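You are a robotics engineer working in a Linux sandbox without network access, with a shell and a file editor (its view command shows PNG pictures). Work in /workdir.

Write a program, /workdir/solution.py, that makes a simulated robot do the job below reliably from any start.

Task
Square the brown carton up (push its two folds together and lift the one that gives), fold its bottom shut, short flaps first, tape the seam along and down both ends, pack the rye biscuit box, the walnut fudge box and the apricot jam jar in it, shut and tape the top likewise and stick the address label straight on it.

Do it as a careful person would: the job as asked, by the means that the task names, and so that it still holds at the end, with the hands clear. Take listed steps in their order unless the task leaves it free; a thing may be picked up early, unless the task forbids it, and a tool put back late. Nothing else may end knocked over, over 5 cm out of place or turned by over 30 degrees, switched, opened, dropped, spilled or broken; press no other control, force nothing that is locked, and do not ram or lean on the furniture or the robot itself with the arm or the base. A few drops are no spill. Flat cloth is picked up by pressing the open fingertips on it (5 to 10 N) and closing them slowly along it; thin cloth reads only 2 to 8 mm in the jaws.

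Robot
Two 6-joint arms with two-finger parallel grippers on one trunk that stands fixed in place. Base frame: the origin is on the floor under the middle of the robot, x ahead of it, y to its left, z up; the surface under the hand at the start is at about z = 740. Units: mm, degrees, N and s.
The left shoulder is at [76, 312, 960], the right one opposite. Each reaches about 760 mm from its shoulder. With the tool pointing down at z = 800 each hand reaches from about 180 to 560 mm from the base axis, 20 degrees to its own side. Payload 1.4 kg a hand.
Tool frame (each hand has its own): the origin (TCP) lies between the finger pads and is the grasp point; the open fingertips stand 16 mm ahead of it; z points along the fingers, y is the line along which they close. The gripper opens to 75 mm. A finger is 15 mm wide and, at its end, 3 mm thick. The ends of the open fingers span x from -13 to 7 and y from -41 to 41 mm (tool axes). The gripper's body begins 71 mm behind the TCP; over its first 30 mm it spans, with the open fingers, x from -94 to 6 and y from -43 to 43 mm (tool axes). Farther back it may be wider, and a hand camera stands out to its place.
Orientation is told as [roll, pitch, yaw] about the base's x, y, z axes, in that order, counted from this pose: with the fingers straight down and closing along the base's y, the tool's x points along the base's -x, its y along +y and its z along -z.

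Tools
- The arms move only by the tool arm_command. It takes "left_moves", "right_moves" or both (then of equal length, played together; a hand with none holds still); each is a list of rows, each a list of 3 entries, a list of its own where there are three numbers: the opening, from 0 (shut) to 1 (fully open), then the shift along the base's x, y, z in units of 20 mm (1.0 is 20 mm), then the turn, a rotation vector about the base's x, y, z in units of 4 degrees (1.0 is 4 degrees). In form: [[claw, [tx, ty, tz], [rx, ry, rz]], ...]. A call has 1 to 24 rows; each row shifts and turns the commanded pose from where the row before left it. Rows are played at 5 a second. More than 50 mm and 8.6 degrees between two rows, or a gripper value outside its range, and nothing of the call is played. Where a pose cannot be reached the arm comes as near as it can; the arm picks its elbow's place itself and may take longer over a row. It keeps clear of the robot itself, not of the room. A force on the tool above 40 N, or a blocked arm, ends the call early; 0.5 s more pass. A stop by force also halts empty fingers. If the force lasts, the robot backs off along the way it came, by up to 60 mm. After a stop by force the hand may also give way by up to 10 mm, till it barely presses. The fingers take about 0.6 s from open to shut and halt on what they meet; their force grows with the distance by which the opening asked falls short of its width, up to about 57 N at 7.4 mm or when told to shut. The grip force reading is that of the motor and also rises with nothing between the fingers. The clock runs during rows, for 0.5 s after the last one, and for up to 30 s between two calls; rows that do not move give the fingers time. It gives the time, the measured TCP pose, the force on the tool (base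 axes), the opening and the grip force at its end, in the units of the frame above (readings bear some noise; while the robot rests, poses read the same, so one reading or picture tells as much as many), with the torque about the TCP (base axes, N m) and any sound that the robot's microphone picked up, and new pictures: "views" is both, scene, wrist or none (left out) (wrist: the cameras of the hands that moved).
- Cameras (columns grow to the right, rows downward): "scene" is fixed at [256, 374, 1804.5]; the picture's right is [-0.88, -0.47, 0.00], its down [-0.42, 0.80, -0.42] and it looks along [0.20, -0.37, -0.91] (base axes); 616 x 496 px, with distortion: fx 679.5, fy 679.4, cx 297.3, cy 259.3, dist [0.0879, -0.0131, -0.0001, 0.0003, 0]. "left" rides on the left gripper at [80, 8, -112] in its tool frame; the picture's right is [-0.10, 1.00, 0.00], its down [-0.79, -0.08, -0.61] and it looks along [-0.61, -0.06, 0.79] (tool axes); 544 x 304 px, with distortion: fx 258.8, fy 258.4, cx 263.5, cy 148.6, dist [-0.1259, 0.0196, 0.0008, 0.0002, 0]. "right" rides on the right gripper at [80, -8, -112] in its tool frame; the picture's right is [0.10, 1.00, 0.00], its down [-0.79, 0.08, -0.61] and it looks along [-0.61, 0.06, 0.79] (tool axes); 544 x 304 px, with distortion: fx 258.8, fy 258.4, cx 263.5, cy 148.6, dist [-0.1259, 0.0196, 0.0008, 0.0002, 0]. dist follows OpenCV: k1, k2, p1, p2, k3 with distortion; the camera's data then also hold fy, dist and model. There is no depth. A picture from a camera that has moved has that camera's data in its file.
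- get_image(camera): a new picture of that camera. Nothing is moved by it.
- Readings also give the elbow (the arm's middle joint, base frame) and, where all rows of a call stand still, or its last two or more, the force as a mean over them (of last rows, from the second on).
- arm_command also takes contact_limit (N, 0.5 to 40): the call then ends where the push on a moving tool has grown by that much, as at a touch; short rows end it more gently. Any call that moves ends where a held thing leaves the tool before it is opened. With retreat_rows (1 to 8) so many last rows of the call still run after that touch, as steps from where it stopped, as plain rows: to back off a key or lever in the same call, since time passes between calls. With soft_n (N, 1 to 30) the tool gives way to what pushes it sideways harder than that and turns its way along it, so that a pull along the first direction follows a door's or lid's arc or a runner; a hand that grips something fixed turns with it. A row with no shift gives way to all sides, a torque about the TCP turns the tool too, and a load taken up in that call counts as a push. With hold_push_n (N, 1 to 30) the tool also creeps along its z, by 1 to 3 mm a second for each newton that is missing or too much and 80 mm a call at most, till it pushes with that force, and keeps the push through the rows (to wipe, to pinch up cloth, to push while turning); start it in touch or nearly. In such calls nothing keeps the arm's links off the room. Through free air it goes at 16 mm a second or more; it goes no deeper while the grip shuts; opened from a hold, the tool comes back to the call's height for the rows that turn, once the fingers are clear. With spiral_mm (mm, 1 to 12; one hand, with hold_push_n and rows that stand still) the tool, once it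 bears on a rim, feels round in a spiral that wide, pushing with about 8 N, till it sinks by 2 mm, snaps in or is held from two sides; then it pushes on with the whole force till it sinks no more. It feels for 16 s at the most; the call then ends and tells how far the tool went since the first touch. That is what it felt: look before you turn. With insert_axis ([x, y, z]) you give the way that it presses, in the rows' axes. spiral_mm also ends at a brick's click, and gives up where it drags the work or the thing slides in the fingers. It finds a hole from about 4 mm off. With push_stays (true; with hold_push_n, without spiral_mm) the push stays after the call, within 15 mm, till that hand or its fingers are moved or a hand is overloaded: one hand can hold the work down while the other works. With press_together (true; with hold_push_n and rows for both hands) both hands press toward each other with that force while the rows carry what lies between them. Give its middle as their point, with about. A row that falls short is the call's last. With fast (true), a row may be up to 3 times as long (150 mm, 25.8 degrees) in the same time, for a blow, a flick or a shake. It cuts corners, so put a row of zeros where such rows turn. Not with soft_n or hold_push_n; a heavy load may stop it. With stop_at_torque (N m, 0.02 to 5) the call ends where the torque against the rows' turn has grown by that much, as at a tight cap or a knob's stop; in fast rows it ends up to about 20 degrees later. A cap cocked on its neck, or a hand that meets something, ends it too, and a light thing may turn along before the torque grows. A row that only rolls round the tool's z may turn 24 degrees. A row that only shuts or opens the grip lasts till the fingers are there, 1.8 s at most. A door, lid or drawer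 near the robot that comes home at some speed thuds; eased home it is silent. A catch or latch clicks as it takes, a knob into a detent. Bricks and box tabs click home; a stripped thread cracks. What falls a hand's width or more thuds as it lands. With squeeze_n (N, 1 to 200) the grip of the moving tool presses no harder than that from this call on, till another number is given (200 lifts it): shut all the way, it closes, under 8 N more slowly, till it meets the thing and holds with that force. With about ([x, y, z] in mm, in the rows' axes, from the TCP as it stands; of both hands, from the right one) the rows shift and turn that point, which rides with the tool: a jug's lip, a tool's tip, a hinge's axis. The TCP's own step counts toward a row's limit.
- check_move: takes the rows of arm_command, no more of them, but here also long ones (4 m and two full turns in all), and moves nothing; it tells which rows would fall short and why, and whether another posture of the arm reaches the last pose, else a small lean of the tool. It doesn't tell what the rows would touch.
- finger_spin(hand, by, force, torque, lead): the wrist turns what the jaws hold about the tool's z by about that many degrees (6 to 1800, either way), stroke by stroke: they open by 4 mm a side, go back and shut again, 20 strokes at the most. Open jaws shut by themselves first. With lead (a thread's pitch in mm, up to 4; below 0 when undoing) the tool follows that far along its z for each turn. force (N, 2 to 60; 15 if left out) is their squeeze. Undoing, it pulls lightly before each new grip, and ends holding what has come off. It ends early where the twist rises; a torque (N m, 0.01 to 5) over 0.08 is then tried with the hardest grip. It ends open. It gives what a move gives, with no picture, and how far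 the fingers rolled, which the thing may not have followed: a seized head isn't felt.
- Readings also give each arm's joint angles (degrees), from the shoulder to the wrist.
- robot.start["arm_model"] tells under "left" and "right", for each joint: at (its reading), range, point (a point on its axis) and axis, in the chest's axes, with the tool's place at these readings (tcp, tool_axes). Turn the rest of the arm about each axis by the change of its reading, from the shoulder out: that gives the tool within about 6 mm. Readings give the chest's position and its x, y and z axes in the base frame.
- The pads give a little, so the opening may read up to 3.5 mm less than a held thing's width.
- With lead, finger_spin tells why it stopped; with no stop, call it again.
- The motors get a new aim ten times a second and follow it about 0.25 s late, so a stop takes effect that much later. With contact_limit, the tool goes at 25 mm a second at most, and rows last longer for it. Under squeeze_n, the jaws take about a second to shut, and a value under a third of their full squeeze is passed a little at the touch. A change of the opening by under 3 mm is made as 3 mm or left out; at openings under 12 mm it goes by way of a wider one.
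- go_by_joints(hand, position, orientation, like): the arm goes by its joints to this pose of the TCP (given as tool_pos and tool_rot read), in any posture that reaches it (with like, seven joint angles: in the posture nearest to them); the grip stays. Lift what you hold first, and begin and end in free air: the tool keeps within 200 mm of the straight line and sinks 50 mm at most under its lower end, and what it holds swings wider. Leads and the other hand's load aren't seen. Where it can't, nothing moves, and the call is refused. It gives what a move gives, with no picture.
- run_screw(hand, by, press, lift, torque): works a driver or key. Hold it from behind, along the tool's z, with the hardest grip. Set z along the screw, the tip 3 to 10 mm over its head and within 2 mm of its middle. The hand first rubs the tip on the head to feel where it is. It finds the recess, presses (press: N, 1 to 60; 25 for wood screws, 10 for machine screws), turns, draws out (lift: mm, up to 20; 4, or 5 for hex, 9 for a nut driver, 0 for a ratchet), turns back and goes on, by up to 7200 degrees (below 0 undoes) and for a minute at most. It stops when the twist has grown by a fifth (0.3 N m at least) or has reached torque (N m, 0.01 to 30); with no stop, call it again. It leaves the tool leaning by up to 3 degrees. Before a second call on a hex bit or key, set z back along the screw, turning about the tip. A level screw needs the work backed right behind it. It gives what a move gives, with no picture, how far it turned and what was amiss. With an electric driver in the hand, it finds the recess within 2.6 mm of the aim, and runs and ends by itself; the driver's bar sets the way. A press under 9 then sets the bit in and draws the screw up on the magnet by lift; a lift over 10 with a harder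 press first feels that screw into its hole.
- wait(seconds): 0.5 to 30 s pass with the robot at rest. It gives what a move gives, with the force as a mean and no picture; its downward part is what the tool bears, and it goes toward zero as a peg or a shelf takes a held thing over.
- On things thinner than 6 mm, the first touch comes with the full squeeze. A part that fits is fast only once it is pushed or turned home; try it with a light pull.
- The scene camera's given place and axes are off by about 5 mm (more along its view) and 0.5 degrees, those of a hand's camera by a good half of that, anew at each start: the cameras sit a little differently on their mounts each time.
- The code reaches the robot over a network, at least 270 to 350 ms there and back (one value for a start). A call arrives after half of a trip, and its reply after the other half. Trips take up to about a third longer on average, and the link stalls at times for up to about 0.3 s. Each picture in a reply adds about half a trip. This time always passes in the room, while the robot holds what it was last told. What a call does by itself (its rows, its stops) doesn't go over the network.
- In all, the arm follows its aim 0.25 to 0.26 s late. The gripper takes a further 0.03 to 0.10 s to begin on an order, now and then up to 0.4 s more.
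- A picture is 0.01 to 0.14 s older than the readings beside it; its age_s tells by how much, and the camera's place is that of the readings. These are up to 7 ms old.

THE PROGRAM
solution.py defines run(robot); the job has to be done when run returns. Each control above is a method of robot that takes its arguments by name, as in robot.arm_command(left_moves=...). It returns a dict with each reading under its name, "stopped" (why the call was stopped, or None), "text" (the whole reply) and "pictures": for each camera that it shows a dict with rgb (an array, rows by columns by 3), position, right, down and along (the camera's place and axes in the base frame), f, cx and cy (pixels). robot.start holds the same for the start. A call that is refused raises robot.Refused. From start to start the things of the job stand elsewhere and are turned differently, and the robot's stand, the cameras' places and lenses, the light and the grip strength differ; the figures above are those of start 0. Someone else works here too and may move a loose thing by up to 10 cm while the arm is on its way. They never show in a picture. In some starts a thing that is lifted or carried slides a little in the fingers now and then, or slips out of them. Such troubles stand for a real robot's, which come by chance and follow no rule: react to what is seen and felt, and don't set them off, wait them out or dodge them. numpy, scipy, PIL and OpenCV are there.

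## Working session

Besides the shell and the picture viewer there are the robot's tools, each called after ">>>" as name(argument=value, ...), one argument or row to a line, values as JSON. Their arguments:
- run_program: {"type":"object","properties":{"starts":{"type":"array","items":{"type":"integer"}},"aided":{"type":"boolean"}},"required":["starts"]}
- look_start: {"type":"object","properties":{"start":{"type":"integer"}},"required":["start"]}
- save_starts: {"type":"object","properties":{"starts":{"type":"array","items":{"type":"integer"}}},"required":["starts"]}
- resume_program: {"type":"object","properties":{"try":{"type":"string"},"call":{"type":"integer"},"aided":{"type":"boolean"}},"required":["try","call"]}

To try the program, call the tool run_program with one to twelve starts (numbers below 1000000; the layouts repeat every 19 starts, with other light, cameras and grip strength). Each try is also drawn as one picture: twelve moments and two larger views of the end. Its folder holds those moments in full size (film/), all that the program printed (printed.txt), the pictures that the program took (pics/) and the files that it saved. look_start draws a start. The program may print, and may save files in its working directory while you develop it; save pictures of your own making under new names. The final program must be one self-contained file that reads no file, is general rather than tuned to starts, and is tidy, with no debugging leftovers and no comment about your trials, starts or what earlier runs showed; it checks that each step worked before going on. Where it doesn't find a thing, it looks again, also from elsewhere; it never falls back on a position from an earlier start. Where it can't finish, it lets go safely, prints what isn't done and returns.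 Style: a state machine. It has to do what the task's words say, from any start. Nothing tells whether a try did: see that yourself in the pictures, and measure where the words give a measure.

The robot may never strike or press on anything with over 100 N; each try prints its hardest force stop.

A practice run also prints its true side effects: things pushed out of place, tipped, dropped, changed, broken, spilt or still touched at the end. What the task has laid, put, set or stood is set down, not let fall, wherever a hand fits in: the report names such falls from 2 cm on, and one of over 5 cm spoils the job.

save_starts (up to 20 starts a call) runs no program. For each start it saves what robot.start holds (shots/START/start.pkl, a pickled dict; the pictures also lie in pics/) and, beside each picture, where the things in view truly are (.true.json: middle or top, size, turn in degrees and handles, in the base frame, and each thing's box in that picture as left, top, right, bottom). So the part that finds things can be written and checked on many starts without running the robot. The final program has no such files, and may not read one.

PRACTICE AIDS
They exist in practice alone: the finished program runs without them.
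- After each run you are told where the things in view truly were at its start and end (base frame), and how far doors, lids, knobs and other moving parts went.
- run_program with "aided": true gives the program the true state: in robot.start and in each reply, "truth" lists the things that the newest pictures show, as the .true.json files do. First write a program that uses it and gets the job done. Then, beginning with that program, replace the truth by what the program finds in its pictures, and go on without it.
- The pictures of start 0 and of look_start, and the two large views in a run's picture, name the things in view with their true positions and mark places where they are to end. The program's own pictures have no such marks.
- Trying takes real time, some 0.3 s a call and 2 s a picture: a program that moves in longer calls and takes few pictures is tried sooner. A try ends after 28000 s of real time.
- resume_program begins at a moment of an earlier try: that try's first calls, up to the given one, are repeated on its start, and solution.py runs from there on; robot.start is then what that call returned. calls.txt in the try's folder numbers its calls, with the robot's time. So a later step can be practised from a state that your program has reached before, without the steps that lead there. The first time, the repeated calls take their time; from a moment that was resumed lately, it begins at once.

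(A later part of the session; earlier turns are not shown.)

```bash
cd /workdir; ls; ls src dev; wc -l src/*.py dev/*.py; cat runs/100_start10/log.txt; cat runs/100_start10/printed.txt | tail -30
```

```text
dev
pics
runs
shots
solution.py
src
st
start0
v
dev:
__pycache__
cal1.py
cal2.py
cal3.py
cam.py
camerr.py
col.py
colr.py
dry.py
fake.py
fitk.py
flap.py
fold.py
gs.py
gun.py
harness.py
kin.py
lay.pkl
lay.py
layouts.py
lib.py
mklay.py
p.py
pinch.py
see.py
sheet.py
sq.py
srch.py
t.py
tab.py
tab2.py
turn.py
x1.py
x2.py
x3.py
x4.py
x_fold.py
y1.py
y10.py
y11.py
y2.py
y3.py
y4.py
y5.py
y6.py
y7.py
y8.py
y9.py
z.py

src:
a_arms.py
b_eyes.py
c_poses.py
d_job.py
   439 src/a_arms.py
   506 src/b_eyes.py
   185 src/c_poses.py
   320 src/d_job.py
    11 dev/cal1.py
    33 dev/cal2.py
    23 dev/cal3.py
    29 dev/cam.py
    28 dev/camerr.py
   110 dev/col.py
    22 dev/colr.py
    19 dev/dry.py
    20 dev/fake.py
    14 dev/fitk.py
    12 dev/flap.py
    88 dev/fold.py
    28 dev/gs.py
    19 dev/gun.py
    96 dev/harness.py
    64 dev/kin.py
    13 dev/lay.py
    17 dev/layouts.py
   108 dev/lib.py
    16 dev/mklay.py
     2 dev/p.py
     8 dev/pinch.py
   149 dev/see.py
    22 dev/sheet.py
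    27 dev/sq.py
    62 dev/srch.py
    18 dev/t.py
    16 dev/tab.py
    13 dev/tab2.py
    15 dev/turn.py
    22 dev/x1.py
    23 dev/x2.py
    25 dev/x3.py
     8 dev/x4.py
    30 dev/x_fold.py
    31 dev/y1.py
    28 dev/y10.py
    15 dev/y11.py
     7 dev/y2.py
    16 dev/y3.py
     6 dev/y4.py
    12 dev/y5.py
    24 dev/y6.py
    12 dev/y7.py
    22 dev/y8.py
    10 dev/y9.py
    11 dev/z.py
  2854 total
36 square t96 |l (419,173,802) e(1,0,1) F(0,0,1) g0 
37 square t100 |r (479,-213,802) e(0,-2,0) F(0,0,2) g0 
41 square t103 |l (419,175,768) e(2,2,1) F(-3,0,2) g0 |r (479,-210,768) e(1,-1,-1) F(1,1,2) g0 
42 square t106 |l (418,173,760) e(0,0,0) F(-1,0,1) g0 
43 square t109 |r (478,-210,757) e(0,0,0) F(0,0,4) g0 
44 square t110 |l (417,172,758) e(1,0,-1) F(2,0,0) g0 |r (479,-209,760) e(1,0,-1) F(1,0,-2) g0 
45 square t112 |l (420,159,759) e(0,2,-1) F(2,0,1) g0 |r (473,-196,758) e(-1,-3,-2) F(-1,0,-1) g0 
47 square t124 |l (410,178,757) e(-10,21,-5) F(1,13,12) g0 |r (504,-98,929) e(54,-56,24) F(4,-24,13) g0 
48 square t129 |l (416,164,758) e(-1,2,0) F(-2,2,0) g0 |r (471,-181,828) e(-1,0,0) F(1,0,0) g0 
49 square t131 |r (473,-195,892) e(-1,-1,-1) F(0,-1,-2) g0 
 [40] look flat ca ok true(456,53,-81) err(9,7,0) s97/172 l45/101 r92/161
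  shows lying carton 0.26
  shows flat carton 0.53
TROUBLE square Trouble('the carton stayed flat') st=j.state; j.step(); s.keep()
 [53]  true(452,65,-80)
```

```bash
cd /workdir; cat src/a_arms.py
```

```text
"""Square a carton up, shut and tape it, pack it and label it, with two arms.

Lengths are in mm, angles in degrees, forces in N. The parts, in order: geometry,
the arms, the cameras, what is known of the room, and the job as a state machine.
"""
from collections import Counter, namedtuple
from itertools import product

import cv2
import numpy as np
from scipy.ndimage import gaussian_filter1d
from scipy.sparse.csgraph import dijkstra
from scipy.spatial.transform import Rotation


class Trouble(Exception):
    """A step did not work."""


class Blocked(Trouble):
    """An arm met something."""


# ---------------------------------------------------------------- geometry

X, Y, Z = np.eye(3)
DOWN = np.diag([-1., 1., -1.])
TABLE = 740.

# aim: where the tool is to be once the joints have given way, if that is not p.
Pose = namedtuple('Pose', 'p R grip aim', defaults=(None, None, None))
Block = namedtuple('Block', 'mid axes half stuff')


def vec(*values):
    return np.array(values, float)


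def norm(v):
    return np.linalg.norm(v, axis=-1)


def unit(v):
    return np.asarray(v, float) / norm(v)


def at_most(v, length):
    return v * min(1, length / max(norm(v), 1e-9))


def sin(angle):
    return np.sin(np.radians(angle))


def cos(angle):
    return np.cos(np.radians(angle))


def atan2(y, x):
    return np.degrees(np.arctan2(y, x))


def wrap(angle, period=360):
    return (angle + period / 2) % period - period / 2


def ramp(x, zero, one):
    return np.clip((x - zero) / (one - zero), 0, 1)


def turn(rotvec):
    return cv2.Rodrigues(np.radians(rotvec).astype(float))[0]


def turn_of(R):
    return np.degrees(Rotation.from_matrix(R).as_rotvec())


def rot(axis, angle):
    return turn(unit(axis) * angle)


def heading(azimuth, dip=0):
    return vec(cos(azimuth) * cos(dip), sin(azimuth) * cos(dip), -sin(dip))


def frame(z, y=None, x=None):
    """Axes with the given z, and y or x as near to the given one as can be."""
    z = unit(z)
    if y is None:
        y = np.cross(z, x)
    y = unit(y - z * (y @ z))
    return np.column_stack([np.cross(y, z), y, z])


def block(mid, size, stuff='other', axes=np.eye(3)):
    return Block(np.asarray(mid, float), axes, np.asarray(size, float) / 2, stuff)


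def drum(mid, radius, height, stuff):
    return [block(mid, (1.966 * radius, .526 * radius, height), stuff, rot(Z, t)) for t in range(0, 180, 30)]


def sheet(corner, u, v, thickness=3.5):
    normal = unit(np.cross(u, v))
    axes = np.column_stack([unit(u), unit(v), normal])
    return block(corner + (u + v) / 2, (norm(u), norm(v), thickness), 'card', axes)


def moved(blocks, p, R):
    return [Block(p + R @ b.mid, R @ b.axes, b.half, b.stuff) for b in blocks]


def stacked(blocks):
    return [np.array([b[i] for b in blocks]) for i in range(3)]


def distances(points, blocks):
    """From each point to the nearest block; below zero inside it."""
    mid, axes, half = stacked(blocks)
    local = points @ axes.transpose(1, 0, 2).reshape(3, -1) - np.einsum('bi,bij->bj', mid, axes).ravel()
    out = np.abs(local.reshape(points.shape[:-1] + (-1, 3))) - half
    return (norm(np.maximum(out, 0)) + np.minimum(out.max(-1), 0)).min(-1)


# ---------------------------------------------------------------- the arms

HANDS = ('left', 'right')
SIDE = {'left': 1, 'right': -1}
OTHER = {'left': 'right', 'right': 'left'}
LIMITS = np.array([[-148, 173], [-88, 118], [2, 175], [-88, 88], [2, 178], [-118, 118]], float)
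STIFFNESS = vec(300, 280, 300, 15, 14, 11)  # N m per radian
UPPER_ARM, FOREARM, ELBOW_BEND = 264., np.hypot(245, 60), atan2(60, 245)
OPENING, TAPER = 75., 15.
FINGER_BALLS = 16
BODY = [block((-80, 0, 440), (450, 860, 870)), block((-60, 0, 1300), (150, 150, 900))]


def solve(hand, p, R):
    """Joint angles for a pose, and by how many degrees they stay inside their limits."""
    side = SIDE[hand]
    wrist = p - 166.3 * R[:, 2] - 44 * R[:, 0] - (60, 300 * side, 960)
    swivel = atan2(wrist[1], wrist[0])
    local = rot(Z, -swivel) @ R
    yaw = atan2(local[1, 2], np.hypot(local[0, 2], local[2, 2]))
    pitch = atan2(-local[2, 2], local[0, 2])
    rest = (rot(Y, pitch) @ rot(Z, yaw)).T @ local
    out, up = norm(wrist[:2]) - 20 - 74 * cos(pitch), wrist[2] + 74 * sin(pitch)
    span = max(np.hypot(out, up), 20)
    shoulder, elbow = np.degrees(np.arccos(np.clip([
        (UPPER_ARM ** 2 + span ** 2 - FOREARM ** 2) / (2 * UPPER_ARM * span),
        (UPPER_ARM ** 2 + FOREARM ** 2 - span ** 2) / (2 * UPPER_ARM * FOREARM)], -1, 1)))
    lift = 90 - atan2(up, out) - shoulder
    fore = lift + 90 - elbow + ELBOW_BEND
    roll = atan2(rest[2, 1], rest[1, 1])
    q = vec(-side * swivel, lift, 90 + fore - lift, pitch - fore, 90 + side * yaw, -side * roll)
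    slack = min((q - LIMITS[:, 0]).min(), (LIMITS[:, 1] - q).min(), .6 * (UPPER_ARM + FOREARM - span))
    return q, slack


def slack(hand, pose):
    return solve(hand, pose.p, pose.R)[1]


def chain(hand, q):
    """For rows of joint angles: the TCP, the tool's axes, and a point and the axis of each joint."""
    side = SIDE[hand]
    q = np.atleast_2d(q) - (0, 0, 90, 0, 90, 0)
    links = (((0, 0, 0), -side * Z), ((20, 0, 0), Y), ((0, 0, 264), Y),
             ((245, 0, 60), Y), ((74, 0, 0), side * Z), ((0, 0, 0), -side * X))
    at, R, points, axes = vec(60, 300 * side, 960), np.tile(np.eye(3), (len(q), 1, 1)), [], []
    for angles, (step, axis) in zip(q.T, links):
        at = at + R @ vec(*step)
        points.append(at)
        axes.append(R @ axis)
        R = R @ Rotation.from_rotvec(np.radians(angles)[:, None] * axis).as_matrix()
    R = R @ rot(Y, 90)
    return at + R @ vec(44, 0, 166.3), R, np.stack(points, 1), np.stack(axes, 1)


def pose_of(hand, q):
    p, R = chain(hand, q)[:2]
    return Pose(p[0], R[0])


def offset_pose(hand, pose, offsets):
    return pose_of(hand, solve(hand, pose.p, pose.R)[0] + offsets)


def pushing(hand, pose, *loads):
    """What to command so that the soft joints leave the tool at pose while it exerts loads (force, point)."""
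    q = solve(hand, pose.p, pose.R)[0]
    points, axes = (part[0] for part in chain(hand, q)[2:])
    torque = sum((np.cross(at - points, force) * axes).sum(1) for force, at in loads) / 1000
    return pose_of(hand, q + np.degrees(torque / STIFFNESS))._replace(grip=pose.grip, aim=pose.p)


def tip_corner(R, along, grip=0):
    """The corner of the fingertips that leads along that direction, in tool axes."""
    local = R.T @ along
    return vec(7 if local[0] > 0 else -13, (3 + grip * OPENING / 2) * np.sign(local[1]), 16)


def balls(hand, q, grip, load=()):
    """Middles and radii of balls that cover the arm, for rows of joint angles."""
    half = grip * OPENING / 2
    finger = ((-3, 2, 9, 9), (-6, 4, -6, 13), (-28, 4, -10, 11), (-8, 7, -28, 15), (-48, 6, -30, 14),
              (-10, 9, -54, 17), (-42, 9, -54, 17), (-76, 9, -54, 17))
    tool = [(x, s * (half + y), z, r) for x, y, z, r in finger for s in (1, -1)]
    tool += [(x, y, -80, 19) for x in (-78, -44, -10) for y in (-29, 0, 29)]
    tool += [(-80, 0, -106, 20), (-44, 0, -115, 35), (-44, 0, -150, 35)]
    tool += [(x, 8 * SIDE[hand], -112, r) for x, r in ((10, 11), (32, 11), (54, 11), (80, 21))]
    tool = np.array(tool + list(load), float)
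    p, R, points, _ = chain(hand, q)
    middles, radii = [p[:, None] + tool[:, :3] @ R.transpose(0, 2, 1)], list(tool[:, 3])
    for a, b, count, radius in ((4, 3, 3, 37), (3, 2, 7, 36), (2, 1, 7, 38)):
        along = np.linspace(0, 1, count)[:, None]
        middles.append(points[:, a, None] + (points[:, b, None] - points[:, a, None]) * along)
        radii += [radius] * count
    return np.concatenate(middles, 1), np.array(radii)


def gaps(balls_a, balls_b):
    """For each row and each of the first balls, how far it is from the nearest of the second."""
    (a, radii_a), (b, radii_b) = balls_a, balls_b
    squares = (a ** 2).sum(-1)[..., None] + (b ** 2).sum(-1)[:, None] - 2 * a @ b.transpose(0, 2, 1)
    return (np.sqrt(np.maximum(squares, 0)) - radii_b).min(-1) - radii_a


def room(steps, blocks, load=(), enough=25):
    """The least that the arms have to spare over steps of poses, to their limits, the blocks and each other.

    The load is the right hand's.
    """
    least, covers = enough, {}
    for hand in HANDS:
        rows = [i for i, step in enumerate(steps) if hand in step]
        if rows:
            q, spare = zip(*(solve(hand, *steps[i][hand][:2]) for i in rows))
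            grip = max(steps[i][hand].grip or 0 for i in rows)
            middles, radii = balls(hand, np.array(q), grip, load if hand == 'right' else ())
            covers[hand] = (np.array(rows), middles, radii)
            least = min(least, 2 * min(spare), (distances(middles, blocks + BODY) - radii).min(),
                        (middles[..., 2] - radii)[:, FINGER_BALLS:].min() - TABLE)
    if len(covers) == 2:
        _, *both = np.intersect1d(covers['left'][0], covers['right'][0], return_indices=True)
        if len(both[0]):
            pair = [(middles[rows, FINGER_BALLS:], radii[FINGER_BALLS:])
                    for rows, (_, middles, radii) in zip(both, covers.values())]
            least = min(least, gaps(*pair).min())
    return least


def arm_blocks(hand, pose, pad):
    """The arm as the cameras see it; the fingers and their base come first."""
    blocks = []
    for s in (1, -1):
        for z, back in ((8, -20), (-8, -38), (-24, -58), (-40, -80), (-60, -95)):
            thick = 3 + (24 - z) * .27
            mid = ((back + 7) / 2, s * (pose.grip * OPENING + thick) / 2, z)
            blocks.append(block(mid, vec(7 - back, thick, 18) + pad))
    blocks += [block((-44, 0, -82), vec(104, 96, 30) + pad), block((-44, 0, -150), vec(66, 66, 120) + pad),
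               block((35, 8 * SIDE[hand], -112), vec(120, 24, 26) + pad)]
    blocks = moved(blocks, pose.p, pose.R)
    points = chain(hand, solve(hand, pose.p, pose.R)[0])[2][0]
    for a, b in zip(points[1:4], points[2:5]):
        axes = frame(b - a, y=np.cross(b - a, Z) + 1e-6)
        blocks.append(block((a + b) / 2, vec(80, 90, norm(b - a) + 50) + pad, axes=axes))
    return blocks


class Arms:
    """Both arms, in true poses: the joints' offsets are taken out of readings and commands."""

    def __init__(self, robot):
        self.robot = robot
        self.reply = robot.start
        self.offsets = {hand: np.zeros(6) for hand in HANDS}
        self.trim = {hand: np.zeros(3) for hand in HANDS}
        self.load = {hand: () for hand in HANDS}
        self.sent = {hand: self.reading(hand) for hand in HANDS}
        self.heard = ''
        self.random = np.random.default_rng(0)

    def gap(self, hand):
        return self.reply[hand + '_finger_gap']

    def force(self, hand):
        return vec(*self.reply[hand + '_ft_force'])

    def reading(self, hand):
        R = Rotation.from_euler('xyz', self.reply[hand + '_tool_rot'], degrees=True).as_matrix() @ DOWN
        return Pose(vec(*self.reply[hand + '_tool_pos']), R, float(np.clip(self.gap(hand) / OPENING, 0, 1)))

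    def pose(self, hand):
        reading = self.reading(hand)
        return offset_pose(hand, reading, self.offsets[hand])._replace(grip=reading.grip)

    def goal(self, hand):
        return offset_pose(hand, self.sent[hand], self.offsets[hand])._replace(grip=self.sent[hand].grip)

    def wait(self, seconds):
        self.reply = self.robot.wait(seconds=seconds)

    def play(self, tracks, **options):
        """Plays one pose a row for each hand; tells whether a touch that was asked for ended it."""
        count = max(map(len, tracks.values()))
        for first in range(0, count, 24):
            moves, sent = {}, dict(self.sent)
            for hand, track in tracks.items():
                rows = moves[hand + '_moves'] = []
                for i in range(first, min(first + 24, count)):
                    pose = track[min(i, len(track) - 1)]
                    new = offset_pose(hand, pose, -self.offsets[hand])._replace(grip=float(pose.grip))
                    shift, swing = at_most(new.p - sent[hand].p, 49), at_most(turn_of(new.R @ sent[hand].R.T), 8.5)
                    rows.append([new.grip, (shift / 20).tolist(), (swing / 4).tolist()])
                    sent[hand] = Pose(sent[hand].p + shift, turn(swing) @ sent[hand].R, new.grip)
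            self.reply = self.robot.arm_command(**moves, **options)
            self.sent = sent
            text, stopped = self.reply['text'], self.reply['stopped']
            self.heard += ' '.join(line for line in text.split('\n') if 'heard' in line)
            for hand in tracks:
                if stopped or 'hand out of reach' in text:
                    self.sent[hand] = self.reading(hand)._replace(grip=sent[hand].grip)
            if stopped and 'contact_limit' in options:
                return True
            if stopped:
                raise Blocked(str(stopped))
        return False

    def move(self, step=30, swing=7, rest=0, learn=0, **given):
        """Goes straight through the poses given for each hand, both in step.

        learn is the share of the last pose's miss that is added to the moves that follow.
        """
        ways = {hand: given.pop(hand) for hand in HANDS if hand in given}
        ways = {hand: way if isinstance(way, list) else [way] for hand, way in ways.items()}
        now = {hand: self.goal(hand) for hand in ways}
        tracks = {hand: [] for hand in ways}
        for k in range(max(map(len, ways.values()))):
            to = {}
            for hand, way in ways.items():
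                p, R, grip, _ = way[min(k, len(way) - 1)]
                to[hand] = Pose(now[hand].p if p is None else p + self.trim[hand],
                                now[hand].R if R is None else R, now[hand].grip if grip is None else grip)
            turns = {hand: turn_of(to[hand].R @ now[hand].R.T) for hand in ways}
            need = max(max(norm(to[hand].p - now[hand].p) / step, norm(turns[hand]) / swing) for hand in ways)
            count = max(int(np.ceil(need - .01)), 1)
            for hand in ways:
                for part in np.arange(1, count + 1) / count:
                    p = now[hand].p + (to[hand].p - now[hand].p) * part
                    tracks[hand].append(Pose(p, turn(turns[hand] * part) @ now[hand].R, to[hand].grip))
            now = to
        touched = self.play({hand: track + track[-1:] * rest for hand, track in tracks.items()}, **given)
        if learn and not touched:
            for hand, way in ways.items():
                self.correct(hand, way[-1], learn)
        return touched

    def together(self, steps, **options):
        return self.move(**{hand: [step[hand] for step in steps] for hand in steps[0]}, **options)

    def correct(self, hand, pose, share):
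        if pose.p is not None:
            miss = (pose.p if pose.aim is None else pose.aim) - self.pose(hand).p
            self.trim[hand] = at_most(self.trim[hand] + share * miss, 16)

    def shift(self, hand, by, grip=None, **options):
        return self.move(**{hand: Pose(self.goal(hand).p - self.trim[hand] + by, None, grip)}, **options)

    def jaws(self, hand, grip, **options):
        self.move(**{hand: Pose(None, None, grip)}, rest=2, **options)

    def clearance(self, hand, q, grip, blocks):
        """For rows of joint angles, how far each of the arm's balls is from the blocks and the other arm."""
        middles, radii = mine = balls(hand, q, grip, self.load[hand])
        other = self.pose(OTHER[hand])
        theirs = balls(OTHER[hand], solve(OTHER[hand], other.p, other.R)[0], other.grip, self.load[OTHER[hand]])
        things = np.minimum(distances(middles, blocks + BODY), middles[..., 2] - TABLE) - radii
        return np.minimum(things, gaps(mine, theirs))

    def route(self, hand, start, end, blocks):
        """Joint angles to pass through on a way that keeps clear of everything."""
        grip = max(start.grip, end.grip)
        ends = np.array([solve(hand, pose.p, pose.R)[0] for pose in (start, end)])
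        at_ends = self.clearance(hand, ends, grip, blocks)
        weights = vec(6, 6, 5, 4, 3.5, 2)

        def free(q, margin):
            away = norm((q[:, None] - ends) * weights)[..., None]
            need = np.minimum((at_ends - 3 + .12 * away).min(1), margin)
            return (self.clearance(hand, q, grip, blocks) >= need).all(1)

        def between(a, b):
            return np.linspace(a, b, int(norm((b - a) * weights) / 14) + 2)

        nodes = list(ends)
        for pose in (start, end):
            for by in (Z * 45, Z * 110, -pose.R[:, 2] * 45, -pose.R[:, 2] * 100):
                nodes.append(np.clip(solve(hand, pose.p + by, pose.R)[0], LIMITS[:, 0] + 3, LIMITS[:, 1] - 3))
        for margin, spread in ((22, 8), (20, 16), (14, 28), (8, 20), (2, 35)):
            line = ends[0] + (ends[1] - ends[0]) * self.random.uniform(-.1, 1.1, (90, 1))
            drawn = line + self.random.normal(size=(90, 6)) * spread + vec(0, -.6, 0, 0, 0, 0) * spread
            drawn = np.vstack([nodes[2:], np.clip(drawn, LIMITS[:, 0] + 3, LIMITS[:, 1] - 3)])
            graph = np.vstack([ends, drawn[free(drawn, margin)]])
            cost, tried = norm((graph[:, None] - graph) * weights) + 15, set()
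            for _ in range(120):
                length, before = dijkstra(cost, indices=1, return_predecessors=True)
                if not np.isfinite(length[0]):
                    break
                way = [0]
                while way[-1] != 1:
                    way.append(before[way[-1]])
                for a, b in zip(way, way[1:]):
                    if (a, b) not in tried and not free(between(graph[a], graph[b]), margin).all():
                        cost[a, b] = cost[b, a] = 0
                        break
                    tried.add((a, b))
                else:
                    return graph[way]
        raise Trouble(f'the {hand} arm finds no free way')

    def travel(self, hand, pose, blocks, step=35):
        """Goes to a pose through free air, round the blocks, and notes by how much it missed."""
        start = self.goal(hand)
        pose = pose._replace(grip=start.grip if pose.grip is None else pose.grip)
        if slack(hand, pose) < 0:
            raise Trouble(f'the {hand} arm cannot reach its place')
        way, track = self.route(hand, start, pose, blocks), []
        for a, b in zip(way, way[1:]):
            p, R = chain(hand, np.linspace(a, b, 21))[:2]
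            swing = norm(turn_of(R[1:] @ R[:-1].transpose(0, 2, 1))).max()
            count = int(20 * max(norm(np.diff(p, axis=0)).max() / step, swing / 7.5)) + 1
            track += [Pose(*row, pose.grip) for row in zip(*chain(hand, np.linspace(a, b, count + 1)[1:])[:2])]
        self.trim[hand] = np.zeros(3)
        self.play({hand: track})
        self.correct(hand, pose, .9)
```

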